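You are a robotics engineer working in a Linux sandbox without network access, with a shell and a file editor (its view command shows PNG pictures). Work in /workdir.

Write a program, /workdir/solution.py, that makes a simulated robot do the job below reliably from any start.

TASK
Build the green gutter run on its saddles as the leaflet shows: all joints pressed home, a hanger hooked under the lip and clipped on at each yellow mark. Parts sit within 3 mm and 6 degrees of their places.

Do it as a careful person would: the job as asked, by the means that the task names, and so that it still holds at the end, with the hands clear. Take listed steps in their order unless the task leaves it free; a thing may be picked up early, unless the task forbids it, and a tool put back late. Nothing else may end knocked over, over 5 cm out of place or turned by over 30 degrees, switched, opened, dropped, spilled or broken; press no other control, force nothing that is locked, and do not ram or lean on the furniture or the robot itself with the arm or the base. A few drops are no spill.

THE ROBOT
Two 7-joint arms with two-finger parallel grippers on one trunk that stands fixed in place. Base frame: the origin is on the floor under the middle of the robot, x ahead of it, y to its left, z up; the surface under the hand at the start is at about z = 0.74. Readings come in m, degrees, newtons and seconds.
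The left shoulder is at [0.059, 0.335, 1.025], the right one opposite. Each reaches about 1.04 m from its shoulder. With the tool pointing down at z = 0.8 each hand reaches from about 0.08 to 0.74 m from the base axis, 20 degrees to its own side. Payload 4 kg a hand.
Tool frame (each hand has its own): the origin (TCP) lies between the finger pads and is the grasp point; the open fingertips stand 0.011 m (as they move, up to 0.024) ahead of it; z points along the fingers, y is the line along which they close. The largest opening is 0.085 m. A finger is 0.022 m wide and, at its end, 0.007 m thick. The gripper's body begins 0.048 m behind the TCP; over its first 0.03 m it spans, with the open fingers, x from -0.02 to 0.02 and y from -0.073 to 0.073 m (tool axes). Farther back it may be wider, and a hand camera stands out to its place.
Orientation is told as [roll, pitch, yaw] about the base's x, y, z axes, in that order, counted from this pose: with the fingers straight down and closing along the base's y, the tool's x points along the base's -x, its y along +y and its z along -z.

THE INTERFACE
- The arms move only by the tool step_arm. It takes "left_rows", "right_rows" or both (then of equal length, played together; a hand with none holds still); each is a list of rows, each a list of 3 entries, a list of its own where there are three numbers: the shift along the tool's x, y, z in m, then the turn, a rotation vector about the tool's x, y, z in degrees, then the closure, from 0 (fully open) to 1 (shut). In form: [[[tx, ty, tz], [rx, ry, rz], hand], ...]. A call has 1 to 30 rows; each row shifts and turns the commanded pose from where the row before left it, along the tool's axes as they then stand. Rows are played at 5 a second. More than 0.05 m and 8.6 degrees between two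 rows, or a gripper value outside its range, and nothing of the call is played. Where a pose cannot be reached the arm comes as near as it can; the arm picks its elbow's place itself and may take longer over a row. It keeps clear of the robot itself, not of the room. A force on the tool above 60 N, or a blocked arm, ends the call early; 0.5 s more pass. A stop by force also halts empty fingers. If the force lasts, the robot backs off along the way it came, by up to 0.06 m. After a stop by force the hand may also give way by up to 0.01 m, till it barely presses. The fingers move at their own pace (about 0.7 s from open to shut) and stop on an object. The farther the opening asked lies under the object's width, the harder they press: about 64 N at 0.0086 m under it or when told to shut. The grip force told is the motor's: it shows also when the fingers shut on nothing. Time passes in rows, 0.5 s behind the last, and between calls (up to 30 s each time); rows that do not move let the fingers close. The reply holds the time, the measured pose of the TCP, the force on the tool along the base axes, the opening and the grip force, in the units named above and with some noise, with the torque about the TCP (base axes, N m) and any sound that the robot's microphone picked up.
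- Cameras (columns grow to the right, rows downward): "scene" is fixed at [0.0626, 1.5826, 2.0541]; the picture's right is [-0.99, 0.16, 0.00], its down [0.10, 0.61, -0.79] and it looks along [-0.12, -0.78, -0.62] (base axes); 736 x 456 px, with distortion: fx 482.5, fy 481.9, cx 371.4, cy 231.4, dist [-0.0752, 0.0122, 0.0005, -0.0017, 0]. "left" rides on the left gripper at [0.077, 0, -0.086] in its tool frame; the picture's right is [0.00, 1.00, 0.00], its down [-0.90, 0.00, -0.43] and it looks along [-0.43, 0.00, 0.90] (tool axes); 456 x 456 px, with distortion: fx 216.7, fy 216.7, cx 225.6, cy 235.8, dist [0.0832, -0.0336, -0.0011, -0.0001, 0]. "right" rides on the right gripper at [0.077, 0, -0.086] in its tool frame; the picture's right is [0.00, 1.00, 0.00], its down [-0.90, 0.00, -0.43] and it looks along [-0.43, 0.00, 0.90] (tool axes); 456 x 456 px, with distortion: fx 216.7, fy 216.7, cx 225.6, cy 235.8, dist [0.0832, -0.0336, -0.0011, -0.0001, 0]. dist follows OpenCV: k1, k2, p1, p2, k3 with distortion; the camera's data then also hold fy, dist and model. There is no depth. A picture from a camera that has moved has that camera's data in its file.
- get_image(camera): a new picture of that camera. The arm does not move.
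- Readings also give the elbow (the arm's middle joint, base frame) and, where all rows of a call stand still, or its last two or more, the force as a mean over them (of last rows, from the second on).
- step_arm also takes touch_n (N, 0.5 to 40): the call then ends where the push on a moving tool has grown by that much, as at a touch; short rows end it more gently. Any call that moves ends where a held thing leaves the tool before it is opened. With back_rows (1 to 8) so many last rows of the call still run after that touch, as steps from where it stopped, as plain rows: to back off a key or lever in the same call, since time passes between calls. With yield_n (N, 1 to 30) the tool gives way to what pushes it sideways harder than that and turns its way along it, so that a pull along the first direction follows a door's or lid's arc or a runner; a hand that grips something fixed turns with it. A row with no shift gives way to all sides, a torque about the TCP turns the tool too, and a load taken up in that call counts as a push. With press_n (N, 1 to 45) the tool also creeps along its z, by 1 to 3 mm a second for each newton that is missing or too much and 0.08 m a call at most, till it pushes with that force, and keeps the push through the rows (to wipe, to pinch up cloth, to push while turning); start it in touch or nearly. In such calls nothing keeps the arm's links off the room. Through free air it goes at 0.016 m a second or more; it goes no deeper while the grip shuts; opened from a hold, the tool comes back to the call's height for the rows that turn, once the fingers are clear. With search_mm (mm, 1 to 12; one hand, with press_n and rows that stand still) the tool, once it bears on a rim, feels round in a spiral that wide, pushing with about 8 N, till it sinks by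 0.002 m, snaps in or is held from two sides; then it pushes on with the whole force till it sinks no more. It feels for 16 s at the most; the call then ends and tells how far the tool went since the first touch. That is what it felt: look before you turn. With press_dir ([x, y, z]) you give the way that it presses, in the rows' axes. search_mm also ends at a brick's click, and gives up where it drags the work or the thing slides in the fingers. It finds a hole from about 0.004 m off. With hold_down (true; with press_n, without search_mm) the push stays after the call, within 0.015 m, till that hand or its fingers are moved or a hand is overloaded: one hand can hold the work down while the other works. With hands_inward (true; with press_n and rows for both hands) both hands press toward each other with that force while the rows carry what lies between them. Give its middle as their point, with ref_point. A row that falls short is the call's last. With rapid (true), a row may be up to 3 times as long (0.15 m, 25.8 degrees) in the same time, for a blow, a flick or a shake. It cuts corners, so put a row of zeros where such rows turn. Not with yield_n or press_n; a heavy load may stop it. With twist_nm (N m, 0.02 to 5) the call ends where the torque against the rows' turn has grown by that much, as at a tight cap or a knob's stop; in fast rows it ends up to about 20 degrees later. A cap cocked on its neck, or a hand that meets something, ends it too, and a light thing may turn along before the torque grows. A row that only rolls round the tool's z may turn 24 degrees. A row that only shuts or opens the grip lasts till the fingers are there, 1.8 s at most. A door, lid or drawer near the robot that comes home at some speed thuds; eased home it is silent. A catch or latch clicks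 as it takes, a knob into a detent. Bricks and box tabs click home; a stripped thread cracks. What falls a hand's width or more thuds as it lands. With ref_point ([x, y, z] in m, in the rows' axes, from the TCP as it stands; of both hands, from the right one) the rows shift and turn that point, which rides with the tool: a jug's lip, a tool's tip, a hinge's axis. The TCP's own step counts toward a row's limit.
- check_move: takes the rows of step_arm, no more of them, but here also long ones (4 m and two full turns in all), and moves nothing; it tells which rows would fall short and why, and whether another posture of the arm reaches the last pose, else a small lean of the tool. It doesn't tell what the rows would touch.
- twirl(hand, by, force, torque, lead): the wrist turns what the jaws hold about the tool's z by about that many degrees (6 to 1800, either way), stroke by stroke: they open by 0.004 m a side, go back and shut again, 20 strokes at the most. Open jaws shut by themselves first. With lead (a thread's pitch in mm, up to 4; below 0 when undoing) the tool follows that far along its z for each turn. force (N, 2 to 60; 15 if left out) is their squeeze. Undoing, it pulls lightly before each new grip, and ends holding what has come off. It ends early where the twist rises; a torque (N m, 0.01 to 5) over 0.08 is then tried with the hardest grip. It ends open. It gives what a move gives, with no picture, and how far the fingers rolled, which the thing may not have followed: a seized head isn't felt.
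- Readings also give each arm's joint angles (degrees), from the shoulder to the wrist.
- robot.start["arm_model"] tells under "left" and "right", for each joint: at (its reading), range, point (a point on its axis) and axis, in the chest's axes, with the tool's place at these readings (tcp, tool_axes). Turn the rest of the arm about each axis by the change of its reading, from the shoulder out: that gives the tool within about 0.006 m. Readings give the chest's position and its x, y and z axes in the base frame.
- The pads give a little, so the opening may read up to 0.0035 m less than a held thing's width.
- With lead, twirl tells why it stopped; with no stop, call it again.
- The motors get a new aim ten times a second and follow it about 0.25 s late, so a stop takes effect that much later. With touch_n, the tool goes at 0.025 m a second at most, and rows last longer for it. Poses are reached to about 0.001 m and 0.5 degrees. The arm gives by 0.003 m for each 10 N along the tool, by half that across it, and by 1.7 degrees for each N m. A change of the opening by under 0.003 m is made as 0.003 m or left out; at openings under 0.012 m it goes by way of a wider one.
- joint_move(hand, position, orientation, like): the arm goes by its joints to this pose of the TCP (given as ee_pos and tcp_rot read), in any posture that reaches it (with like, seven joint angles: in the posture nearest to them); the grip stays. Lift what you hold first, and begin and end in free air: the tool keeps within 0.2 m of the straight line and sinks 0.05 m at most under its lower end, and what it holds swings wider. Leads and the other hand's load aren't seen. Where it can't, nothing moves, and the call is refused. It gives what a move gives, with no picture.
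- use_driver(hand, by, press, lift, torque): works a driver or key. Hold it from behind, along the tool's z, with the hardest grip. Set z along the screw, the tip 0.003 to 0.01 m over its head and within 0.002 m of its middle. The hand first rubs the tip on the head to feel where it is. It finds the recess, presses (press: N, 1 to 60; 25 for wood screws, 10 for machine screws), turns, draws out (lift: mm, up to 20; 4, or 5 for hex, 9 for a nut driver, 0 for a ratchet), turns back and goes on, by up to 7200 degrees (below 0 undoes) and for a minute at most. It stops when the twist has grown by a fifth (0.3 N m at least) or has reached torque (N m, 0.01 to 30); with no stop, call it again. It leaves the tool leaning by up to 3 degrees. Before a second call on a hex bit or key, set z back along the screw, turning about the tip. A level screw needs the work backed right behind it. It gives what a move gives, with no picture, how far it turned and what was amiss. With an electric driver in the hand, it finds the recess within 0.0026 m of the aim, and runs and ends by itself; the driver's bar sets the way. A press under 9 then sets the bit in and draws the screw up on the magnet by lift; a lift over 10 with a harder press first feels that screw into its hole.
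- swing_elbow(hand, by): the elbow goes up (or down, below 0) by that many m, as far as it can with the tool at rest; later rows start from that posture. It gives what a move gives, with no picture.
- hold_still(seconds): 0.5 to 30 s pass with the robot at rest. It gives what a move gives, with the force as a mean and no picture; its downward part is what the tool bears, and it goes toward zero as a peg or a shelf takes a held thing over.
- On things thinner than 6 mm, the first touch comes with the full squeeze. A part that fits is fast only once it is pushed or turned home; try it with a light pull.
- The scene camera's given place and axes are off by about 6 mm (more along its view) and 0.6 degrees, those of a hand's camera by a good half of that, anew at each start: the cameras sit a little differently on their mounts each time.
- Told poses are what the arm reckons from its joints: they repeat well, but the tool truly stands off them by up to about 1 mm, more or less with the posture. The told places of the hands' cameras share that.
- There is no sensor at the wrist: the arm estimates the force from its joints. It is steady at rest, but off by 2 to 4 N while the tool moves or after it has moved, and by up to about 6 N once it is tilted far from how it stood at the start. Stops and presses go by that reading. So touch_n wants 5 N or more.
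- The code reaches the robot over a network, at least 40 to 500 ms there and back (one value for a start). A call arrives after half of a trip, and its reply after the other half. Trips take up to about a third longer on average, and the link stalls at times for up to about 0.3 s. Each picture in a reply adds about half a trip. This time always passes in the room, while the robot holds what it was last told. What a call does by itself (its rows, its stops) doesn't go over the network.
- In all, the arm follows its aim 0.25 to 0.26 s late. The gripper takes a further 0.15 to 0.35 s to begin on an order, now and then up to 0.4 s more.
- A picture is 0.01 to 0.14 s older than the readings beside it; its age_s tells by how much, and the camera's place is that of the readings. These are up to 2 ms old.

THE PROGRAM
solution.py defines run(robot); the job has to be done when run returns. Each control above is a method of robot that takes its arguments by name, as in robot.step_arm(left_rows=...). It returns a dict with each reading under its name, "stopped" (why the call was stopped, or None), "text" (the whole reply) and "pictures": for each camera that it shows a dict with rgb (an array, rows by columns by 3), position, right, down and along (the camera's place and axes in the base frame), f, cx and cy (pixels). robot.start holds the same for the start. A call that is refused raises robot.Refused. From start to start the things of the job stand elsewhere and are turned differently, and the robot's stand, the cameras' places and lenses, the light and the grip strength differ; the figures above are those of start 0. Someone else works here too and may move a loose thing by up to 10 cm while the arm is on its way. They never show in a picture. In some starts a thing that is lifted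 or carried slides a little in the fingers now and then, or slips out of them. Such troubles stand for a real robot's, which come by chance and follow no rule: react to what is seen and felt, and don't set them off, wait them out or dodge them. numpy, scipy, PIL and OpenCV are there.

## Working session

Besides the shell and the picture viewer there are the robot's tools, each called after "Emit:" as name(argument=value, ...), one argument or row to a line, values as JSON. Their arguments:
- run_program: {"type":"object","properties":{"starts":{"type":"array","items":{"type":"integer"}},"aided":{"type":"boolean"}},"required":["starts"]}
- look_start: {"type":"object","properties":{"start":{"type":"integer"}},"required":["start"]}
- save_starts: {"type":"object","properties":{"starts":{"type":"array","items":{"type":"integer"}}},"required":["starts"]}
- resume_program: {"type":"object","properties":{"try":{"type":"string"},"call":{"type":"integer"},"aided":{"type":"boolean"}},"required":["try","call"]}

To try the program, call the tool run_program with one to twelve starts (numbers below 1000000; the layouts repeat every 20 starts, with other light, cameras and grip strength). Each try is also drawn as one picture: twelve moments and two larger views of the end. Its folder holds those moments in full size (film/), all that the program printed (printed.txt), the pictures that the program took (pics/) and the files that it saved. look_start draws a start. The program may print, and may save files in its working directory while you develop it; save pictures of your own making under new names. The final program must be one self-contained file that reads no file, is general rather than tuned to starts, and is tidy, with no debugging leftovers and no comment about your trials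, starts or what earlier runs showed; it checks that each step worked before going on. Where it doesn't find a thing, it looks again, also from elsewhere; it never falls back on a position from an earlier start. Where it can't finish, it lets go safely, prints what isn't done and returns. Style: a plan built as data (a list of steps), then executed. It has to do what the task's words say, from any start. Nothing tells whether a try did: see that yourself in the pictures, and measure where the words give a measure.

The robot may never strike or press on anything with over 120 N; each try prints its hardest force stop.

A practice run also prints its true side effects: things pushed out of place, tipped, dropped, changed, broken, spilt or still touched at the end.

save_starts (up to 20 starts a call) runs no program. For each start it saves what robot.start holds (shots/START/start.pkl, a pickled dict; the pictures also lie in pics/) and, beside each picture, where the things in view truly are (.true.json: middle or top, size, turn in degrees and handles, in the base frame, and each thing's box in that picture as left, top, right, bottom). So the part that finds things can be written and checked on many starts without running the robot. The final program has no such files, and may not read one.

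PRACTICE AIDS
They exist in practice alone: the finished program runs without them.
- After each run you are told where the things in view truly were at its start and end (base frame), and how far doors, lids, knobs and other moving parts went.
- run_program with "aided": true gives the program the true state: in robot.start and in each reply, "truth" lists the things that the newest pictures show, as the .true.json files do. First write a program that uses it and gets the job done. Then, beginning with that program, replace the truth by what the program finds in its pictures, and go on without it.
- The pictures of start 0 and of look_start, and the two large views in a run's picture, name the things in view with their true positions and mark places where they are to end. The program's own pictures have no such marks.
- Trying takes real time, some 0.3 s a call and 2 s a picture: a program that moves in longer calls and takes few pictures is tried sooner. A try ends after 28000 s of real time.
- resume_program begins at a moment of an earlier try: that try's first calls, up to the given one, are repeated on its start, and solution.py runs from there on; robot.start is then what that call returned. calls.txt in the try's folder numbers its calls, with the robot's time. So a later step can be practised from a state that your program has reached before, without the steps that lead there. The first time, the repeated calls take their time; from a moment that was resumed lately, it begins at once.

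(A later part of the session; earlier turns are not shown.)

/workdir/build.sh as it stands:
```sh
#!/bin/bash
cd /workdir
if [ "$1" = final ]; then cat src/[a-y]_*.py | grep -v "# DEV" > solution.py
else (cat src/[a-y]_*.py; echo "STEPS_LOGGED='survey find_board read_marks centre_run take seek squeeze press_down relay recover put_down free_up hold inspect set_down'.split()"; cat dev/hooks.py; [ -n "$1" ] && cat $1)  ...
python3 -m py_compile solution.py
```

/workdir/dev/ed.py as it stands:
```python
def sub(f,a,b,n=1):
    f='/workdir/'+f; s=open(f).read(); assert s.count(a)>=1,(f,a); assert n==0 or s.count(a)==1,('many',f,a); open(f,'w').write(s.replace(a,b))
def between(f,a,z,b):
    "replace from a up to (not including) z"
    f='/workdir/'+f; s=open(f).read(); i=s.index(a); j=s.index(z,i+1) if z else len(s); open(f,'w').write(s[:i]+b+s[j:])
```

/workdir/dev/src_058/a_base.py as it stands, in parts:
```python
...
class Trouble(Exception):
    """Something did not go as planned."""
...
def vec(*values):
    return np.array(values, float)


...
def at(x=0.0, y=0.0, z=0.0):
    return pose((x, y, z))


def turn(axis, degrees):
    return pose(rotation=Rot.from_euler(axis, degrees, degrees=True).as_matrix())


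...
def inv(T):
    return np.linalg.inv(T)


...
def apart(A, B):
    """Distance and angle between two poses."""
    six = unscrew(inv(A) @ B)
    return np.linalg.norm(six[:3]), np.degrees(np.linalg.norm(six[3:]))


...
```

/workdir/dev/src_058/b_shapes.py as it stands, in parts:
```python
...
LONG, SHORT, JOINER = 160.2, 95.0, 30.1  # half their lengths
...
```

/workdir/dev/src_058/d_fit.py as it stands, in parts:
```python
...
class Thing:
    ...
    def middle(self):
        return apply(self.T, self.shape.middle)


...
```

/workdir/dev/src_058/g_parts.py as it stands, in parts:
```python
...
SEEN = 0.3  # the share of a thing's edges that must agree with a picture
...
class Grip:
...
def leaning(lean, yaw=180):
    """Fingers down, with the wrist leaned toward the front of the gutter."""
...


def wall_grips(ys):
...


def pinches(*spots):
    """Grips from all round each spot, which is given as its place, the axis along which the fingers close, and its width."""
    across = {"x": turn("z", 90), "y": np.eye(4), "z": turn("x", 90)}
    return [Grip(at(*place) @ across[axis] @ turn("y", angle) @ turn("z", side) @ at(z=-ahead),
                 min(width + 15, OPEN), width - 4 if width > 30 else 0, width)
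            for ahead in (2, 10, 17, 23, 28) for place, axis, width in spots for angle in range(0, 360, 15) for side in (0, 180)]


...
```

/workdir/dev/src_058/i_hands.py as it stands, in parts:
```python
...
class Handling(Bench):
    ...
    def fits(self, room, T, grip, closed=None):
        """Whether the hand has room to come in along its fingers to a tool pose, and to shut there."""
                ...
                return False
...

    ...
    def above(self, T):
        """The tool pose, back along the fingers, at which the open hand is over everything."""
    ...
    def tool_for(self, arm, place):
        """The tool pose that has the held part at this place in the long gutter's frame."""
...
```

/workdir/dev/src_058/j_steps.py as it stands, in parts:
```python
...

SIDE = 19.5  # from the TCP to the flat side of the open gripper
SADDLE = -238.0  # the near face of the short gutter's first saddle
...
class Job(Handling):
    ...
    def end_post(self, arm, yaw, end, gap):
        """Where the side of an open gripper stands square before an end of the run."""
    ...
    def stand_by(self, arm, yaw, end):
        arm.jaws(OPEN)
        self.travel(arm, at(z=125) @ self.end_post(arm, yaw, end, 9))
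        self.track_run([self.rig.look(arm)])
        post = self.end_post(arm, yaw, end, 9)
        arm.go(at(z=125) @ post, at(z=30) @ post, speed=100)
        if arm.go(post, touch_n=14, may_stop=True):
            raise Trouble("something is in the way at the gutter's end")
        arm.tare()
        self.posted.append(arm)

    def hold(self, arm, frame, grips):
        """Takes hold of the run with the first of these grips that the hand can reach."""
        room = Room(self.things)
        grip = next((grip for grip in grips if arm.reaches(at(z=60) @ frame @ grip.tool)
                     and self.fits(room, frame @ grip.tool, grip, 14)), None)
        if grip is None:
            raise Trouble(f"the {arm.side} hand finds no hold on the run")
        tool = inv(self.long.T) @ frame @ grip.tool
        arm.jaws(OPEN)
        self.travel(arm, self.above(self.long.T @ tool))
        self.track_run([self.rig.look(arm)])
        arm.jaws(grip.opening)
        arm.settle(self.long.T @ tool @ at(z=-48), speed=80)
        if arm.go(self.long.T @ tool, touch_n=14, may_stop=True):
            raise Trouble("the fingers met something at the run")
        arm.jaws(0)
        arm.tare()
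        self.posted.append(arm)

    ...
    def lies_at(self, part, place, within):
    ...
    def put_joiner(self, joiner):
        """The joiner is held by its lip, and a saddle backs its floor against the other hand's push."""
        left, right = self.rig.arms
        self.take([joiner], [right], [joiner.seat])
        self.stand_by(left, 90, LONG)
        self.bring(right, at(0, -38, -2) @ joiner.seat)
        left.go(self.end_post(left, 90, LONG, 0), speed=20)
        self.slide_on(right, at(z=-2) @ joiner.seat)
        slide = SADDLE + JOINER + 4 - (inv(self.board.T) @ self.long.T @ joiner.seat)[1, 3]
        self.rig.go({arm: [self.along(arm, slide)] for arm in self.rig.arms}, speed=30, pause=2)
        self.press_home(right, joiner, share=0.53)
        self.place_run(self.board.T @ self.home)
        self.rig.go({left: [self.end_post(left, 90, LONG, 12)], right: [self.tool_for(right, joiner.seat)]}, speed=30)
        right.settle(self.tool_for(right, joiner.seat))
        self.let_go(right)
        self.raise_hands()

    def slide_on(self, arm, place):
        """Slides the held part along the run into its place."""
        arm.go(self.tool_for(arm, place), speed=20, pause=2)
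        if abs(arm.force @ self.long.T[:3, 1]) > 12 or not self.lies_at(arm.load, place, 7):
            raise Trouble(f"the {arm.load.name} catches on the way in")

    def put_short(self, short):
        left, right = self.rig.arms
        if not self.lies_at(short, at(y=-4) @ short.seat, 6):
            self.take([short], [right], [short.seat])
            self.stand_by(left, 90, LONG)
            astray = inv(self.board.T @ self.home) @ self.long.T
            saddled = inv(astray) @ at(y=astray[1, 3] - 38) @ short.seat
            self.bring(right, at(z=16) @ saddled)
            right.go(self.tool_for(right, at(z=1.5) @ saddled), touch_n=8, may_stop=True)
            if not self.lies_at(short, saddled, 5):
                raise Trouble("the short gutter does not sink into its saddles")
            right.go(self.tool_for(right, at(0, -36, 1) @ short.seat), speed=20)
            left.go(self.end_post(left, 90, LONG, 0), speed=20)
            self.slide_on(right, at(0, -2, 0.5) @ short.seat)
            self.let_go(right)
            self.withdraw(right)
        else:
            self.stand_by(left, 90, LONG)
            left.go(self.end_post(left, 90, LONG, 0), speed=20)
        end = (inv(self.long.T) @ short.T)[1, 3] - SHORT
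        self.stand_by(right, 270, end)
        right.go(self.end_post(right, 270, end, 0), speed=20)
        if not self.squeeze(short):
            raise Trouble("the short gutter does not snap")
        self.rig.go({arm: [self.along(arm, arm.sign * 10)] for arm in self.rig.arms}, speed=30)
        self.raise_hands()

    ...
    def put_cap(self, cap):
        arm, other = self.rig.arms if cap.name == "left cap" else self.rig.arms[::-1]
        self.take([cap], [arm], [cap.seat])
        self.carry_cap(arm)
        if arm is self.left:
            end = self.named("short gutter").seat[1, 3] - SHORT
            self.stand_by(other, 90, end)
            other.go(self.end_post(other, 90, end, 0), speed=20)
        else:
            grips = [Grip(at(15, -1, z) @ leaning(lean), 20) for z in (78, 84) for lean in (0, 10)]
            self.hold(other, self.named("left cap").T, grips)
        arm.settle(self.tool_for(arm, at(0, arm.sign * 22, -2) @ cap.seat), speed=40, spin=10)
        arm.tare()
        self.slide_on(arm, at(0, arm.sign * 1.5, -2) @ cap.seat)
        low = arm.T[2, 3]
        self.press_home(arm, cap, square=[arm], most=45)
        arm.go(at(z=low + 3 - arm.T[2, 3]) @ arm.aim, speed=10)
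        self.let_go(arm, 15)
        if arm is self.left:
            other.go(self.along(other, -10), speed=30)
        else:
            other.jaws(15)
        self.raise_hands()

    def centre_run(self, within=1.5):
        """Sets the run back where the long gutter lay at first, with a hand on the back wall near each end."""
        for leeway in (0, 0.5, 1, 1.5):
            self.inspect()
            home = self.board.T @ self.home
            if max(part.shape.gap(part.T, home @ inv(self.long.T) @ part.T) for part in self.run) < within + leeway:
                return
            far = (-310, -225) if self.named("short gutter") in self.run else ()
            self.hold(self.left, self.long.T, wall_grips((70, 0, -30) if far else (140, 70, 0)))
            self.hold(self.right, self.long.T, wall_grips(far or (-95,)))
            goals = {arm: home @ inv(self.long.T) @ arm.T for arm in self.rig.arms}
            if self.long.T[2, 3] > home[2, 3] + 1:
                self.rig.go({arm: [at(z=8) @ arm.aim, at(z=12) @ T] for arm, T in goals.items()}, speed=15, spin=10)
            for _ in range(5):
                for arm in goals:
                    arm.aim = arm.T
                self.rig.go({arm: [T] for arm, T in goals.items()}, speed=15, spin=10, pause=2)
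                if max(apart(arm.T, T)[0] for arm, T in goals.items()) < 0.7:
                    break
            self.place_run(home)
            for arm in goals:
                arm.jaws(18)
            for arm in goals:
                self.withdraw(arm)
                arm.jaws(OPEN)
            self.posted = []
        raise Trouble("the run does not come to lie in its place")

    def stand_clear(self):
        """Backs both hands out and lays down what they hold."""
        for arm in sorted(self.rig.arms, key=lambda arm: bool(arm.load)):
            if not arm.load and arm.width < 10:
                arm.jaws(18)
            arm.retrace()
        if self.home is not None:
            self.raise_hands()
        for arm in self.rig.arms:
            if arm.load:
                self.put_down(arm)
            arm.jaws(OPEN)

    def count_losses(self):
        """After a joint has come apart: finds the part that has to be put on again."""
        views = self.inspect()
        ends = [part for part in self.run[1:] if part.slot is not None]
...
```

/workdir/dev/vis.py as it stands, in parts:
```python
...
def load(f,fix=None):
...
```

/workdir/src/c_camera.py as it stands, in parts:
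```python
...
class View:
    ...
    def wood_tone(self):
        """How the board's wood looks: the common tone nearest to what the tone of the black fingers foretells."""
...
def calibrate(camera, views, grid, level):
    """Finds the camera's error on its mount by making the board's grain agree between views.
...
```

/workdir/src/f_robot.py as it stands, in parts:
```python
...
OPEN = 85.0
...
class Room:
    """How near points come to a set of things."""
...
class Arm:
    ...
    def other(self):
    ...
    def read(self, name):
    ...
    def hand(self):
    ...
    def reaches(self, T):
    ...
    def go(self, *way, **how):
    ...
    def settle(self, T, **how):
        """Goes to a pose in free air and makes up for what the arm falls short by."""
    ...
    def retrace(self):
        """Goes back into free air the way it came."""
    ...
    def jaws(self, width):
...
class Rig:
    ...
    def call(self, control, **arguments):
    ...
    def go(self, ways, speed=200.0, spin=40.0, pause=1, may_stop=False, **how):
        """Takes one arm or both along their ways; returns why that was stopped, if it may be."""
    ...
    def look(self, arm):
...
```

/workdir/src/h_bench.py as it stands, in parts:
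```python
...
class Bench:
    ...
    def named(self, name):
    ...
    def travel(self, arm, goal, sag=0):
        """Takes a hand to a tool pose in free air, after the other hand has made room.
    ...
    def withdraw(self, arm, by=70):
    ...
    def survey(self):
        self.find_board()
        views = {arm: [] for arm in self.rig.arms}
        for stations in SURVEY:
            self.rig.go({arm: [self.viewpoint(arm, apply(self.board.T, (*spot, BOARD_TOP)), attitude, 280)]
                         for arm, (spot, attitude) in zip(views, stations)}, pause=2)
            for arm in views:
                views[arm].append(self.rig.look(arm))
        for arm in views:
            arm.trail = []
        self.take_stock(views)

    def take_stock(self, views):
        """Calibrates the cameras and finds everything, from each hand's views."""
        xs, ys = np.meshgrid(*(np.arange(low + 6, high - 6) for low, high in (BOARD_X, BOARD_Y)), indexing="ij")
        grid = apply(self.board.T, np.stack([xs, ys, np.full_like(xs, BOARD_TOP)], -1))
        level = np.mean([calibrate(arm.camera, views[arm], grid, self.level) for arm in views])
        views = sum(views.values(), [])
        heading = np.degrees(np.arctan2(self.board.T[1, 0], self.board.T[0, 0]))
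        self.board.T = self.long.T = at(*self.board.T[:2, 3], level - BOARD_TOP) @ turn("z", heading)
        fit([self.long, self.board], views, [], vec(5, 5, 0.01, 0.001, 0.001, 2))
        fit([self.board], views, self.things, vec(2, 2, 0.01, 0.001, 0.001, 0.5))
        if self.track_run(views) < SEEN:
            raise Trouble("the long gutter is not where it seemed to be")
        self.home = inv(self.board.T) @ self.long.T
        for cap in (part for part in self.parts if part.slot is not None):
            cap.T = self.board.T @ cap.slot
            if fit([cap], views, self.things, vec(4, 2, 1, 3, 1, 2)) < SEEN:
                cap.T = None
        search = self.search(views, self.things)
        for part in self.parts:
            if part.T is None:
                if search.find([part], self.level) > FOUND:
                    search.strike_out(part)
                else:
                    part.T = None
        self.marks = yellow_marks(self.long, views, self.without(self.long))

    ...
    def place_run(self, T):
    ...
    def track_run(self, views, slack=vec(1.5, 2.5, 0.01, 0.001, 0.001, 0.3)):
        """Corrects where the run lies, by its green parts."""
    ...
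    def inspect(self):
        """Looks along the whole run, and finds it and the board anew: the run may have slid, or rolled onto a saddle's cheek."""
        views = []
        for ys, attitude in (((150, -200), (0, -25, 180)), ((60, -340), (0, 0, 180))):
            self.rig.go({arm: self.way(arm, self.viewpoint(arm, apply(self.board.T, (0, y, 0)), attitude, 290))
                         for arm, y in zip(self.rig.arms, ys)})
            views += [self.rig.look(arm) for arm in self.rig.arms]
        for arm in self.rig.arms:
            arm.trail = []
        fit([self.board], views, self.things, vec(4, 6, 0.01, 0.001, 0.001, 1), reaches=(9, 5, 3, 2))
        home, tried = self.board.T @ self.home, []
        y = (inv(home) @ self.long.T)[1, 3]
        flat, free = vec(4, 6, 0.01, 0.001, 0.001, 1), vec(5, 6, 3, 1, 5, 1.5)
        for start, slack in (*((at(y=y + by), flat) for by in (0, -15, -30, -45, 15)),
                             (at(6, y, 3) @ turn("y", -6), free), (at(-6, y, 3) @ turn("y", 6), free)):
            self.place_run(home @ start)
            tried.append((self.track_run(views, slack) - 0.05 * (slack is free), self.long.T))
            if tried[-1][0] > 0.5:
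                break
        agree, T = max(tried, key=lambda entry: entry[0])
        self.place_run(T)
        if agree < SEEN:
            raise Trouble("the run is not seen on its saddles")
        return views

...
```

```bash
cd /workdir; cat > /tmp/e.py <<'E'
exec(open('/workdir/dev/ed.py').read())
sub('src/h_bench.py','''        level = np.mean([calibrate(''','''        for arm in views:
            arm.camera.wood = np.median([view.wood_tone() for view in views[arm]], axis=0)
        level = np.mean([calibrate(''')
between('src/h_bench.py','        home, tried = self.board.T @ self.home, []','        self.place_run(T)\n        if agree < SEEN','''        home, tried = self.board.T @ self.home, []
        y = (inv(home) @ self.long.T)[1, 3]
        flat, free = vec(4, 6, 0.01, 0.001, 0.001, 1), vec(5, 6, 3, 1, 5, 1.5)
        for start, slack in (*((at(y=y + by), flat) for by in (0, -15, -30, -45, 15)),
                             (at(6, y, 3) @ turn("y", -6), free), (at(-6, y, 3) @ turn("y", 6), free)):
            self.place_run(home @ start)
            agree = self.track_run(views, slack)
            if slack is flat or apart(home, self.long.T)[1] > 3:
                tried.append((agree, self.long.T))
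            if agree > 0.5 and slack is flat:
                break
        agree, T = max(tried, key=lambda entry: entry[0])
''')
sub('src/j_steps.py','SIDE = 19.5  #','SIDE = 15.0  #')
sub('src/j_steps.py','self.end_post(arm, yaw, end, 9)','self.end_post(arm, yaw, end, 13)',0)
sub('src/j_steps.py','self.end_post(left, 90, LONG, 12)','self.end_post(left, 90, LONG, 16)')
between('src/j_steps.py','    def slide_on(self','    def put_short(','''    def slide_on(self, arm, place):
        """Slides the held part along the run into its place, against the other hand.

        Where its rim catches, it is drawn back and tried a little to one side."""
        clear, goal = arm.aim, self.tool_for(arm, place)
        for x, z in ((0, 0), (2, 0), (-2, 0), (0, 2), (2, 2), (-2, 2), (0, -2)):
            aside = at(*self.long.T[:3, :3] @ (x, 0, z))
            arm.go(*([aside @ clear] if x or z else []), aside @ goal, speed=20, pause=2)
            self.rig.call("hold_still", seconds=0.5)
            if abs((arm.force - arm.other.force) @ self.long.T[:3, 1]) < 13 and self.lies_at(arm.load, place, 7):
                if x or z:
                    arm.go(goal, speed=10)
                return
            arm.go(aside @ clear, speed=30)
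        raise Trouble(f"the {arm.load.name} catches on the way in")

''')
sub('src/j_steps.py','''            if not arm.load and arm.width < 10:
                arm.jaws(18)
            arm.retrace()
''','''            if arm.load:
                arm.retrace()
            elif arm.trail:
                arm.aim = arm.T
                arm.jaws(max(arm.width, 18))
                self.withdraw(arm)
''')
between('src/j_steps.py','            far = (-310, -225) if','            goals = {arm: home','''            far = (-310, -225) if self.named("short gutter") in self.run else ()
            for arm, ys in (self.left, (70, 0, -30) if far else (140, 70, 0)), (self.right, far or (-95,)):
                cap = self.named(f"{arm.side} cap")
                self.hold(arm, wall_grips(ys) + (cap_grips(cap) if cap in self.run else []))
''')
sub('src/j_steps.py','''    def hold(self, arm, frame, grips):
        """Takes hold of the run with the first of these grips that the hand can reach."""
        room = Room(self.things)
        grip = next((grip for grip in grips if arm.reaches(at(z=60) @ frame @ grip.tool)
                     and self.fits(room, frame @ grip.tool, grip, 14)), None)
        if grip is None:
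            raise Trouble(f"the {arm.side} hand finds no hold on the run")
        tool = inv(self.long.T) @ frame @ grip.tool
        arm.jaws(OPEN)
        self.travel(arm, self.above(self.long.T @ tool))
        self.track_run([self.rig.look(arm)])
        arm.jaws(grip.opening)
        arm.settle(self.long.T @ tool @ at(z=-48), speed=80)
        if arm.go(self.long.T @ tool, touch_n=14, may_stop=True):
''','''    def hold(self, arm, grips):
        """Takes hold of the run with the first of these grips that the hand can reach."""
        room = Room(self.things)
        grip = next((grip for grip in grips if arm.reaches(at(z=60) @ self.long.T @ grip.tool)
                     and self.fits(room, self.long.T @ grip.tool, grip, 14)), None)
        if grip is None:
            raise Trouble(f"the {arm.side} hand finds no hold on the run")
        arm.jaws(OPEN)
        self.travel(arm, self.above(self.long.T @ grip.tool))
        self.track_run([self.rig.look(arm)])
        arm.jaws(grip.opening)
        arm.settle(self.long.T @ grip.tool @ at(z=-48), speed=80)
        if arm.go(self.long.T @ grip.tool, touch_n=14, may_stop=True):
''')
sub('src/j_steps.py','''            grips = [Grip(at(15, -1, z) @ leaning(lean), 20) for z in (78, 84) for lean in (0, 10)]
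            self.hold(other, self.named("left cap").T, grips)
''','''            self.hold(other, cap_grips(self.named("left cap")))
''')
sub('src/g_parts.py','''def pinches(*spots):''','''def cap_grips(cap):
    """Holds on the plate of a cap that is on the run, in the long gutter's frame."""
    inward = np.sign(cap.shape.middle[1])
    return [Grip(cap.seat @ at(15, inward, z) @ leaning(lean), 20) for z in (78, 84) for lean in (0, 10, 20)]


def pinches(*spots):''')
E
python3 /tmp/e.py; ./build.sh; grep -n "hold_still" -r runs/*/calls.txt | head -3; grep -h "slide\|squeeze" -B3 runs/05[3-9]*/log.txt | grep -B3 -- "--- squeeze" | grep -o "F\[[^]]*\]" | head -0; dev/lg.sh 059_start18 250 292 170 | head -70
```

```text
runs/056_start14/calls.txt:112:112 237.7 s hold_still
runs/056_start14/calls.txt:114:114 244.7 s hold_still
 fit 0.71 n96 strainer [24.8 19. 19.5] [-0.3 -0.2 0.3] moved[-0.5 -0.1 -2.7] err[-0.2 1. -2.5] y97.0 t0
=== press on the left cap (state 250)
--- put_cap ['left cap'] real 714
--- take [] real 714
#251 [467] L[13.2 18.9 112.9][-0. -10.1 180.3] F[0 0 1] w85.3 d0.5 
#252 [470] L[-46.5 318.3 99.][-29.9 0. 180.1] F[1 0 0] w85.3 d0.5 
 fit 0.56 n92 left cap [2. 266.7 10.5] [-1.7 -0. 0.4] moved[-0.2 -1.1 0.] err[0. -0.3 -1.5] y-180.0 t93
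#254 [473] L[18.7 274.7 81.][-1.8 -0.1 180.5] F[1 3 -1] w85.3 d0.6 
#255 [475] L[18.6 274.8 81.1][-1.9 -0.1 180.5] F[1 3 -1] w19.6 d0.2 
#256 [476] L[19.6 275.6 77.3][-1.9 -0.1 180.5] F[0 3 -1] w19.6 d1.2 
#257 [477] L[18.1 274.9 77.2][-1.4 -0.3 180.5] F[0 3 -1] w19.6 d0.8 
#258 [480] L[18. 273.9 35.][-1.4 -0.2 180.5] F[2 2 0] w19.6 d1.0 
#259 [482] L[18.2 273.9 35.4][-1.4 -0.3 180.5] F[2 2 1] w2.4 d0.7 
#260 [485] L[17.6 271.4 65.8][-0.1 -0.4 180.2] F[0 4 2] w2.4 d66.3 stopped in row 3 (left hand): the force on the tool changed by as much as was asked; the c 
#261 [486] L[19. 274.3 65.][-2.1 0.3 180.2] F[0 4 1] w2.4 d0.8 
#262 [488] L[18.6 274.2 53.1][-2.1 0.1 180.1] F[-1 3 1] w2.4 d19.6 stopped in row 1 (left hand): the force on the tool changed by as much as was asked; the c 
#263 [489] L[19.3 271.8 52.1][-2.9 0.4 180.4] F[0 2 0] w12.8 d2.7 
#264 [490] L[19.4 271.4 35.4][-2.4 0.2 180.4] F[1 1 0] w12.8 d2.2 
#265 [492] L[19. 273. 35.3][-1.6 -0.1 180.8] F[0 1 0] w12.8 d0.6 
#266 [493] L[18.8 273.6 35.6][-1.5 -0.1 180.8] F[0 1 0] w2.4 d0.1 
#267 [498] L[19.9 205.3 65.7][0. -0.2 180.3] F[1 1 0] w2.4 d0.4 
#268 [500] R[-190. -550.2 248.9][0. 0.1 180.] F[2 -1 0] w85.3 d0.4 
#269 [505] R[-31.7 75.8 198.7][38. -0.1 180.2] F[2 0 -2] w85.3 d1.3 
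 fit 0.68 n152 run [3.5 -2.3 43.9] [-0. 0. -0.2] moved[0.2 -1.2 0.] err[0.5 -0.3 -1.1] y-90.0 t0
 best 0.78 n94 [0.78] left cap [5.8 198.7 38.3] [0. -0.1 0.3] moved[2.5 -0. -1.6] err[0.8 0.7 -2.7] y-180.0 t90
#271 [510] R[9. -383.2 118.7][-0.1 0.2 89.9] F[3 -2 0] w85.3 d0.7 
 fit 0.77 n100 run [3.6 -3.6 43.9] [-0. 0. -0.2] moved[0. -1.4 0.] err[0.6 -1.6 -1.1] y-90.0 t0
#273 [514] R[9.9 -384.2 24.4][-0.1 0.2 89.9] F[1 1 1] w85.3 d0.3 
#274 [516] R[9.6 -383.8 -5.5][-0.1 0.2 89.9] F[2 0 1] w85.3 d0.5 
#275 [517] R[9.4 -374.7 -5.][-0.1 0.2 89.9] F[0 -1 1] w85.3 d1.0 
#276 [519] L[18.3 178.9 66.6][0. -0.2 180.3] F[1 2 0] w2.4 d0.9 
#277 [520] L[18.1 180. 67.2][-0. -0.2 179.8] F[0 2 -1] w2.4 d0.6 
#278 [523] L[17.5 159.8 66.6][-0. -0.2 179.9] F[0 2 1] w2.4 d0.9 
#279 [524] L[17.3 159.4 70.5][0.1 -0.2 179.8] F[0 1 -1] w2.4 d1.1 
--- squeeze ['left cap'] real 799
#280 [526] L[18. 157.3 71.1][0.3 -0.2 179.9] F[1 3 -1] w2.4 d1.2 R[9.5 -372.8 -4.8][0. 0.3 90.] F[0 -4 1] w85.3 d1.2 
#281 [527] L[17.8 157.3 71.3][0.4 -0.2 179.8] F[2 7 -1] w2.4 d4.9 R[9.6 -372.3 -5.][0.2 0.3 90.3] F[-2 -9 2] w85.3 d3.9 
#282 [529] L[18.1 157.4 71.2][0.3 -0.1 180.] F[2 11 -1] w2.4 d8.5 R[10.2 -371.9 -5.1][0.3 0.3 90.5] F[-3 -13 2] w85.3 d6.9 
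#283 [530] L[18.4 157.3 71.8][0.5 -0.1 180.] F[2 15 -1] w2.4 d12.1 R[10.5 -371.7 -5.2][0.4 0.3 90.6] F[-2 -17 2] w85.3 d10.4 
#284 [532] L[18.4 157.3 71.6][0.4 -0.3 180.] F[2 19 -1] w2.4 d15.8 R[10.6 -371.5 -5.2][0.5 0.3 90.6] F[-3 -20 3] w85.3 d13.9 
#285 [534] L[18.7 157.4 72.1][0.4 0. 180.] F[2 22 -1] w2.4 d19.5 R[10.8 -371.4 -5.3][0.7 0.2 90.5] F[-4 -24 3] w85.6 d17.4 
#286 [535] L[18.5 156.6 72.3][0.4 0. 180.] F[3 26 -1] w2.4 d22.7 R[11. -370.9 -5.3][0.8 0.1 90.6] F[-3 -28 4] w85.6 d20.9 heard: snap
#287 [537] L[18.5 156.9 71.6][0.5 0.1 179.8] F[0 2 -2] w2.4 d0.8 R[10.6 -370.9 -4.8][1. 0.1 90.6] F[-1 -2 0] w85.3 d0.6 
#288 [538] L[18.4 157.2 69.6][0.4 0.1 179.9] F[1 2 -1] w2.4 d0.9 
#289 [540] L[18.4 157.1 70.3][0.3 0.1 179.9] F[1 0 2] w14.9 d0.5 
#290 [541] R[11. -380.4 -4.8][0.9 0.2 90.6] F[0 0 1] w85.3 d0.7 
#291 [543] L[17.9 157.8 138.3][0.4 0.1 179.9] F[0 -1 2] w14.9 d1.4 R[11. -381.1 138.6][0.8 0.1 90.6] F[-2 -1 1] w85.3 d1.0 
=== press on the right cap (state 291)
--- put_cap ['right cap'] real 846
--- take [] real 846
#292 [548] R[-46.6 -516.4 98.5][30.1 -0.1 179.8] F[0 0 -1] w85.3 d1.2 
```

```bash
cd /workdir; cat > /tmp/e.py <<'E'
exec(open('/workdir/dev/ed.py').read())
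sub('src/j_steps.py','''            self.rig.call("hold_still", seconds=0.5)
            if abs((arm.force - arm.other.force) @ self.long.T[:3, 1]) < 13 and self.lies_at(arm.load, place, 7):
''','''            if sum(hand.sign * (hand.T[1, 3] - hand.aim[1, 3]) for hand in self.rig.arms) < 7:  # else both are held apart
''')
E
python3 /tmp/e.py; ./build.sh
```

```text
(no output)
```

Emit:
run_program(
  starts=[19,9,10,11,13],
  aided=true,
)

```text
start 19: the program ran to its end; ended at 713 s after 374 calls; force stops 0; side effects: none; picture: runs/062_start19/film.png
truly, at the start (base frame, m): long green gutter middle [0.62, 0.05, 0.833], turned -90.0 degrees; hidden hanger middle [0.457, 0.04, 0.773], turned -90.0 degrees; hidden hanger middle [0.45, -0.016, 0.773], turned -108.0 degrees; hidden hanger middle [0.437, -0.121, 0.773], turned -121.0 degrees; wire leaf strainer middle [0.43, 0.32, 0.789], turned 147.0 degrees; green slip joiner middle [0.457, -0.206, 0.799], turned 0.0 degrees; short green gutter middle [0.457, -0.38, 0.797], turned 0.0 degrees; green left-hand end cap middle [0.622, 0.318, 0.8], turned -180.0 degrees; green right-hand end cap middle [0.622, -0.415, 0.8], turned 0.0 degrees; drop outlet middle [0.519, 0.155, 0.768], turned 121.0 degrees; gutter kit board middle [0.55, -0.05, 0.768], turned -90.0 degrees
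truly, at the end (base frame, m): long green gutter middle [0.621, 0.05, 0.833], turned -90.0 degrees; hidden hanger middle [0.623, -0.024, 0.871], turned -90.0 degrees; hidden hanger middle [0.623, 0.164, 0.871], turned -90.0 degrees; hidden hanger middle [0.623, -0.215, 0.87], turned -90.0 degrees; wire leaf strainer middle [0.642, 0.069, 0.81], turned 138.0 degrees; green slip joiner middle [0.621, -0.112, 0.831], turned 0.0 degrees; short green gutter middle [0.621, -0.208, 0.833], turned 0.0 degrees; green left-hand end cap middle [0.62, 0.205, 0.831], turned -180.0 degrees; green right-hand end cap middle [0.621, -0.298, 0.831], turned 0.0 degrees; drop outlet middle [0.642, 0.07, 0.777], turned 115.0 degrees; clip middle [0.687, -0.215, 0.871], turned to -1.9 degrees (shut -6.0, open 25.0); clip middle [0.687, -0.024, 0.872], turned to -3.9 degrees (shut -6.0, open 25.0); gutter kit board middle [0.55, -0.05, 0.768], turned -90.0 degrees; orange crew t-shirt middle [0.883, -0.352, 0.784], its own corners (two of the hem, then the upper outer ends) [[0.977, -0.344, 0.743], [0.873, -0.371, 0.742], [0.964, -0.223, 0.752], [0.952, -0.412, 0.741]], the middle of its top edge [0.773, -0.32, 0.744], 12% lying open; gutter leaflet middle [0.951, 0.033, 0.873], turned -79.0 degrees
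truly, parts that move: clip turns from -6 (shut) to 25 (open) degrees: -6 at the start, -6 to -1.9 on the way, -3.9 at the end; clip turns from -6 (shut) to 25 (open) degrees: -6 at the start, -6 to -6 on the way, -6 at the end; clip turns from -6 (shut) to 25 (open) degrees: -6 at the start, -6 to -6 on the way, -6 at the end; clip turns from -6 (shut) to 25 (open) degrees: -6 at the start, -6 to -6 on the way, -6 at the end; clip turns from -6 (shut) to 25 (open) degrees: -1.9 at the start, -2 to -1.9 on the way, -2 at the end; clip turns from -6 (shut) to 25 (open) degrees: -6 at the start, -6 to -6 on the way, -6 at the end; clip turns from -6 (shut) to 25 (open) degrees: -6 at the start, -6 to -6 on the way, -6 at the end; clip turns from -6 (shut) to 25 (open) degrees: -6 at the start, -6 to -6 on the way, -6 at the end
the gutter run is built

start 9: the program ran to its end; ended at 623 s after 368 calls; force stops 0; side effects: none; picture: runs/062_start9/film.png
truly, at the start (base frame, m): long green gutter middle [0.621, 0.2, 0.833], turned -90.0 degrees; hidden hanger middle [0.457, 0.19, 0.773], turned -90.0 degrees; hidden hanger middle [0.457, 0.115, 0.773], turned -90.0 degrees; hidden hanger middle [0.457, 0.04, 0.773], turned -90.0 degrees; wire leaf strainer middle [0.623, 0.521, 0.789], turned -8.0 degrees; green slip joiner middle [0.457, -0.056, 0.799], turned 0.0 degrees; short green gutter middle [0.457, -0.23, 0.797], turned 0.0 degrees; green left-hand end cap middle [0.622, 0.467, 0.8], turned -180.0 degrees; green right-hand end cap middle [0.622, -0.265, 0.8], turned 0.0 degrees; drop outlet middle [0.511, 0.254, 0.768], turned 170.0 degrees; gutter kit board middle [0.55, 0.1, 0.768], turned -90.0 degrees
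truly, at the end (base frame, m): long green gutter middle [0.621, 0.2, 0.833], turned -90.0 degrees; hidden hanger middle [0.623, 0.315, 0.871], turned -90.0 degrees; hidden hanger middle [0.624, 0.124, 0.871], turned -90.0 degrees; hidden hanger middle [0.624, -0.065, 0.87], turned -90.0 degrees; wire leaf strainer middle [0.643, 0.22, 0.81], turned -84.0 degrees; green slip joiner middle [0.621, 0.039, 0.831], turned 0.0 degrees; short green gutter middle [0.621, -0.057, 0.833], turned 0.0 degrees; green left-hand end cap middle [0.62, 0.356, 0.831], turned -180.0 degrees; green right-hand end cap middle [0.622, -0.148, 0.831], turned 0.0 degrees; drop outlet middle [0.642, 0.22, 0.777], turned 170.0 degrees; clip middle [0.688, -0.065, 0.871], turned to -1.5 degrees (shut -6.0, open 25.0); clip middle [0.687, 0.124, 0.872], turned to -3.9 degrees (shut -6.0, open 25.0); gutter kit board middle [0.55, 0.1, 0.768], turned -90.0 degrees; gutter leaflet middle [0.89, 0.303, 0.873], turned -81.0 degrees; orange crew t-shirt middle [0.883, -0.203, 0.784], its own corners (two of the hem, then the upper outer ends) [[0.977, -0.195, 0.743], [0.873, -0.222, 0.742], [0.964, -0.074, 0.752], [0.952, -0.262, 0.741]], the middle of its top edge [0.773, -0.171, 0.744], 12% lying open
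truly, parts that move: clip turns from -6 (shut) to 25 (open) degrees: -6 at the start, -6 to -6 on the way, -6 at the end; clip turns from -6 (shut) to 25 (open) degrees: -6 at the start, -6 to -6 on the way, -6 at the end; clip turns from -6 (shut) to 25 (open) degrees: -6 at the start, -6 to -6 on the way, -6 at the end; clip turns from -6 (shut) to 25 (open) degrees: -6 at the start, -6 to 2.1 on the way, -3.9 at the end; clip turns from -6 (shut) to 25 (open) degrees: -6 at the start, -6 to -6 on the way, -6 at the end; clip turns from -6 (shut) to 25 (open) degrees: -6 at the start, -6 to -6 on the way, -6 at the end; clip turns from -6 (shut) to 25 (open) degrees: -1.2 at the start, -1.3 to -1.2 on the way, -1.3 at the end; clip turns from -6 (shut) to 25 (open) degrees: -6 at the start, -6 to -6 on the way, -6 at the end
the gutter run is built

start 10: the program ran to its end; ended at 584 s after 351 calls; force stops 0; side effects: none; picture: runs/062_start10/film.png
truly, at the start (base frame, m): long green gutter middle [0.52, 0.1, 0.833], turned -90.0 degrees; hidden hanger middle [0.357, 0.09, 0.773], turned -90.0 degrees; hidden hanger middle [0.357, 0.015, 0.773], turned -90.0 degrees; hidden hanger middle [0.337, -0.061, 0.773], turned -112.0 degrees; wire leaf strainer middle [0.502, 0.423, 0.789], turned -177.0 degrees; green slip joiner middle [0.357, -0.156, 0.799], turned 0.0 degrees; short green gutter middle [0.357, -0.33, 0.797], turned 0.0 degrees; green left-hand end cap middle [0.522, 0.368, 0.8], turned -180.0 degrees; green right-hand end cap middle [0.522, -0.365, 0.8], turned 0.0 degrees; drop outlet middle [0.34, 0.226, 0.768], turned 134.0 degrees; gutter kit board middle [0.45, 0.0, 0.768], turned -90.0 degrees
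truly, at the end (base frame, m): long green gutter middle [0.52, 0.098, 0.833], turned -90.0 degrees; hidden hanger middle [0.523, 0.213, 0.871], turned -90.0 degrees; hidden hanger middle [0.523, 0.023, 0.871], turned -90.0 degrees; hidden hanger middle [0.523, -0.167, 0.87], turned -90.0 degrees; wire leaf strainer middle [0.541, 0.118, 0.81], turned -120.0 degrees; green slip joiner middle [0.52, -0.063, 0.831], turned 0.0 degrees; short green gutter middle [0.52, -0.159, 0.833], turned 0.0 degrees; green left-hand end cap middle [0.52, 0.254, 0.831], turned -180.0 degrees; green right-hand end cap middle [0.52, -0.249, 0.831], turned 0.0 degrees; drop outlet middle [0.542, 0.118, 0.777], turned 123.0 degrees; clip middle [0.587, 0.213, 0.872], turned to -3.9 degrees (shut -6.0, open 25.0); clip middle [0.587, -0.167, 0.871], turned to -1.6 degrees (shut -6.0, open 25.0); clip middle [0.587, 0.023, 0.872], turned to -3.9 degrees (shut -6.0, open 25.0); gutter kit board middle [0.45, 0.0, 0.768], turned -90.0 degrees; orange crew t-shirt middle [0.783, -0.302, 0.784], its own corners (two of the hem, then the upper outer ends) [[0.877, -0.294, 0.743], [0.773, -0.321, 0.742], [0.864, -0.173, 0.752], [0.852, -0.362, 0.741]], the middle of its top edge [0.673, -0.27, 0.744], 12% lying open; gutter leaflet middle [0.858, 0.218, 0.873], turned -109.0 degrees
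truly, parts that move: clip turns from -6 (shut) to 25 (open) degrees: -6 at the start, -6 to -1.3 on the way, -1.6 at the end; clip turns from -6 (shut) to 25 (open) degrees: -6 at the start, -6 to -6 on the way, -6 at the end; clip turns from -6 (shut) to 25 (open) degrees: -6 at the start, -6 to -6 on the way, -6 at the end; clip turns from -6 (shut) to 25 (open) degrees: -6 at the start, -6 to -6 on the way, -6 at the end; clip turns from -6 (shut) to 25 (open) degrees: -6 at the start, -6 to -6 on the way, -6 at the end; clip turns from -6 (shut) to 25 (open) degrees: -6 at the start, -6 to -6 on the way, -6 at the end; clip turns from -6 (shut) to 25 (open) degrees: -1.5 at the start, -1.5 to -1.5 on the way, -1.5 at the end; clip turns from -6 (shut) to 25 (open) degrees: -6 at the start, -6 to -6 on the way, -6 at the end
the gutter run is built

start 11: the program ran to its end; ended at 605 s after 340 calls; force stops 0; side effects: none; picture: runs/062_start11/film.png
truly, at the start (base frame, m): long green gutter middle [0.52, 0.1, 0.833], turned -90.0 degrees; hidden hanger middle [0.357, 0.09, 0.773], turned -90.0 degrees; hidden hanger middle [0.333, 0.013, 0.773], turned -62.0 degrees; hidden hanger middle [0.357, -0.06, 0.773], turned -90.0 degrees; wire leaf strainer middle [0.284, 0.31, 0.789], turned 24.0 degrees; green slip joiner middle [0.357, -0.156, 0.799], turned 0.0 degrees; short green gutter middle [0.357, -0.33, 0.797], turned 0.0 degrees; green left-hand end cap middle [0.522, 0.368, 0.8], turned -180.0 degrees; green right-hand end cap middle [0.522, -0.365, 0.8], turned 0.0 degrees; drop outlet middle [0.322, 0.199, 0.768], turned 122.0 degrees; clip middle [0.42, 0.09, 0.774], turned to -6.0 degrees (shut -6.0, open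 25.0); clip middle [0.389, 0.042, 0.774], turned to -6.0 degrees (shut -6.0, open 25.0); gutter kit board middle [0.45, 0.0, 0.768], turned -90.0 degrees; orange crew t-shirt middle [0.783, -0.302, 0.784], its own corners (two of the hem, then the upper outer ends) [[0.877, -0.294, 0.743], [0.773, -0.321, 0.742], [0.864, -0.173, 0.752], [0.852, -0.362, 0.741]], the middle of its top edge [0.673, -0.27, 0.744], 12% lying open
truly, at the end (base frame, m): long green gutter middle [0.52, 0.101, 0.833], turned -90.0 degrees; hidden hanger middle [0.523, 0.026, 0.871], turned -90.0 degrees; hidden hanger middle [0.523, 0.216, 0.871], turned -90.0 degrees; hidden hanger middle [0.523, -0.164, 0.87], turned -90.0 degrees; wire leaf strainer middle [0.542, 0.122, 0.81], turned -68.0 degrees; green slip joiner middle [0.521, -0.06, 0.831], turned 0.0 degrees; short green gutter middle [0.521, -0.157, 0.833], turned 0.0 degrees; green left-hand end cap middle [0.52, 0.256, 0.831], turned -180.0 degrees; green right-hand end cap middle [0.521, -0.247, 0.831], turned 0.0 degrees; drop outlet middle [0.542, 0.121, 0.777], turned 105.0 degrees; clip middle [0.587, 0.216, 0.872], turned to -3.9 degrees (shut -6.0, open 25.0); clip middle [0.587, -0.164, 0.871], turned to -1.9 degrees (shut -6.0, open 25.0); clip middle [0.587, 0.026, 0.872], turned to -3.9 degrees (shut -6.0, open 25.0); gutter kit board middle [0.45, 0.0, 0.768], turned -90.0 degrees; gutter leaflet middle [0.806, 0.102, 0.873], turned -85.0 degrees; orange crew t-shirt middle [0.783, -0.302, 0.784], its own corners (two of the hem, then the upper outer ends) [[0.877, -0.294, 0.743], [0.773, -0.321, 0.742], [0.864, -0.173, 0.752], [0.852, -0.362, 0.741]], the middle of its top edge [0.673, -0.27, 0.744], 12% lying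 open
truly, parts that move: clip turns from -6 (shut) to 25 (open) degrees: -6 at the start, -6 to -6 on the way, -6 at the end; clip turns from -6 (shut) to 25 (open) degrees: -6 at the start, -6 to -6 on the way, -6 at the end; clip turns from -6 (shut) to 25 (open) degrees: -6 at the start, -6 to -6 on the way, -6 at the end; clip turns from -6 (shut) to 25 (open) degrees: -6 at the start, -6 to -1.9 on the way, -1.9 at the end; clip turns from -6 (shut) to 25 (open) degrees: -6 at the start, -6 to -6 on the way, -6 at the end; clip turns from -6 (shut) to 25 (open) degrees: -1.9 at the start, -1.9 to -1.9 on the way, -1.9 at the end; clip turns from -6 (shut) to 25 (open) degrees: -6 at the start, -6 to -6 on the way, -6 at the end; clip turns from -6 (shut) to 25 (open) degrees: -6 at the start, -6 to -6 on the way, -6 at the end
the gutter run is built

start 13: the program ran to its end; ended at 657 s after 388 calls; force stops 0; side effects: none; picture: runs/062_start13/film.png
truly, at the start (base frame, m): long green gutter middle [0.52, 0.1, 0.833], turned -90.0 degrees; hidden hanger middle [0.357, 0.09, 0.773], turned -90.0 degrees; hidden hanger middle [0.365, 0.031, 0.773], turned -104.0 degrees; hidden hanger middle [0.357, -0.06, 0.773], turned -90.0 degrees; wire leaf strainer middle [0.52, 0.439, 0.789], turned 147.0 degrees; green slip joiner middle [0.357, -0.156, 0.799], turned 0.0 degrees; short green gutter middle [0.357, -0.33, 0.797], turned 0.0 degrees; green left-hand end cap middle [0.522, 0.368, 0.8], turned -180.0 degrees; green right-hand end cap middle [0.522, -0.365, 0.8], turned 0.0 degrees; drop outlet middle [0.393, 0.153, 0.768], turned -84.0 degrees; clip middle [0.42, 0.09, 0.774], turned to -6.0 degrees (shut -6.0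, open 25.0); clip middle [0.42, -0.06, 0.774], turned to -6.0 degrees (shut -6.0, open 25.0); clip middle [0.427, 0.016, 0.774], turned to -6.0 degrees (shut -6.0, open 25.0); gutter kit board middle [0.45, 0.0, 0.768], turned -90.0 degrees; orange crew t-shirt middle [0.783, -0.302, 0.784], its own corners (two of the hem, then the upper outer ends) [[0.877, -0.294, 0.743], [0.773, -0.321, 0.742], [0.864, -0.173, 0.752], [0.852, -0.362, 0.741]], the middle of its top edge [0.673, -0.27, 0.744], 12% lying open
truly, at the end (base frame, m): long green gutter middle [0.521, 0.102, 0.833], turned -90.0 degrees; hidden hanger middle [0.524, 0.216, 0.871], turned -90.0 degrees; hidden hanger middle [0.524, 0.027, 0.871], turned -90.0 degrees; hidden hanger middle [0.524, -0.163, 0.87], turned -90.0 degrees; wire leaf strainer middle [0.542, 0.12, 0.81], turned -175.0 degrees; green slip joiner middle [0.521, -0.06, 0.831], turned 0.0 degrees; short green gutter middle [0.521, -0.156, 0.833], turned 0.0 degrees; green left-hand end cap middle [0.521, 0.257, 0.831], turned 180.0 degrees; green right-hand end cap middle [0.521, -0.246, 0.831], turned 0.0 degrees; drop outlet middle [0.543, 0.122, 0.777], turned -75.0 degrees; clip middle [0.587, 0.215, 0.872], turned to -3.9 degrees (shut -6.0, open 25.0); clip middle [0.587, -0.163, 0.872], turned to -2.1 degrees (shut -6.0, open 25.0); clip middle [0.587, 0.027, 0.872], turned to -3.9 degrees (shut -6.0, open 25.0); gutter kit board middle [0.45, 0.0, 0.768], turned -90.0 degrees; orange crew t-shirt middle [0.783, -0.302, 0.784], its own corners (two of the hem, then the upper outer ends) [[0.877, -0.294, 0.743], [0.773, -0.321, 0.742], [0.864, -0.173, 0.752], [0.852, -0.362, 0.741]], the middle of its top edge [0.673,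 -0.27, 0.744], 12% lying open; gutter leaflet middle [0.849, 0.138, 0.873], turned -105.0 degrees
truly, parts that move: clip turns from -6 (shut) to 25 (open) degrees: -6 at the start, -6 to -6 on the way, -6 at the end; clip turns from -6 (shut) to 25 (open) degrees: -6 at the start, -6 to -6 on the way, -6 at the end; clip turns from -6 (shut) to 25 (open) degrees: -6 at the start, -6 to -6 on the way, -6 at the end; clip turns from -6 (shut) to 25 (open) degrees: -6 at the start, -6 to 2.3 on the way, -2.1 at the end; clip turns from -6 (shut) to 25 (open) degrees: -6 at the start, -6 to -6 on the way, -6 at the end; clip turns from -6 (shut) to 25 (open) degrees: -6 at the start, -6 to -6 on the way, -6 at the end; clip turns from -6 (shut) to 25 (open) degrees: -2.2 at the start, -2.2 to -2.2 on the way, -2.2 at the end; clip turns from -6 (shut) to 25 (open) degrees: -6 at the start, -6 to -6 on the way, -6 at the end
the gutter run is built
```

```bash
cd /workdir; for r in 19 9 10 11 13; do echo == $r; grep -h "!!!\|--- seek\|--- relay\|stopped in" runs/062_start$r/log.txt | sed -E 's/\[ +/[/g; s/ +/ /g' | cut -c1-150; done; cp -r src dev/src_062; ./build.sh final; grep -n "DEV\|print(" solution.py
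```

```text
== 19
--- seek ['hanger'] real 373
#237 [476] L[24.2 20.4 24.2][-0. -10.4 180.4] F[0 -1 -1] w57.7 d11.9 stopped in row 2 (left hand): the force on the tool changed by as much as was ask
#249 [492] L[26.8 21. 27.8][-0.1 -0.2 179.9] F[0 -1 1] w45.1 d1.4 stopped in row 4 (left hand): the held thing left the tool; the commanded pose is no
== 9
--- seek ['short gutter'] real 299
#225 [393] L[13.7 21.6 23.8][-0.2 -9.6 180.2] F[1 2 2] w57.3 d11.1 stopped in row 1 (left hand): the force on the tool changed by as much as was asked
#236 [406] L[16.5 21. 27.4][0.2 -0.1 179.7] F[-2 -1 0] w44.5 d1.1 stopped in row 4 (left hand): the held thing left the tool; the commanded pose is no
#304 [523] R[10.2 -397.8 65.5][-0. -0.2 179.9] F[-2 1 -2] w2.6 d31.8 stopped in row 1 (right hand): the force on the tool changed by as much as was as
== 10
#211 [364] L[22. 23.2 23.7][0.1 -9.5 179.8] F[-2 -2 1] w57.7 d10.3 stopped in row 2 (left hand): the force on the tool changed by as much as was asked
#224 [379] L[22.3 25.8 27.8][-0.3 -0.2 180. ] F[0 0 2] w42.5 d3.4 stopped in row 4 (left hand): the held thing left the tool; the commanded pose is no
== 11
#212 [387] L[24.5 29.3 23.5][0.2 -9.9 179.9] F[-2 0 2] w55.9 d9.4 stopped in row 1 (left hand): the force on the tool changed by as much as was asked;
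== 13
--- seek ['hanger'] real 526
#223 [398] L[21.3 18.5 23.1][-0. -10. 180.4] F[-1 -1 3] w56.3 d10.9 stopped in row 1 (left hand): the force on the tool changed by as much as was aske
#235 [413] L[23.2 20.7 26.4][-0.1 -0.6 180. ] F[-2 1 0] w45.5 d2.1 stopped in row 4 (left hand): the held thing left the tool; the commanded pose is n
1946:            print("not done:", "; ".join(step.what for step in todo))
1955:            print(f"{step.what}: {trouble}")
1958:    print("the gutter run is built")
```

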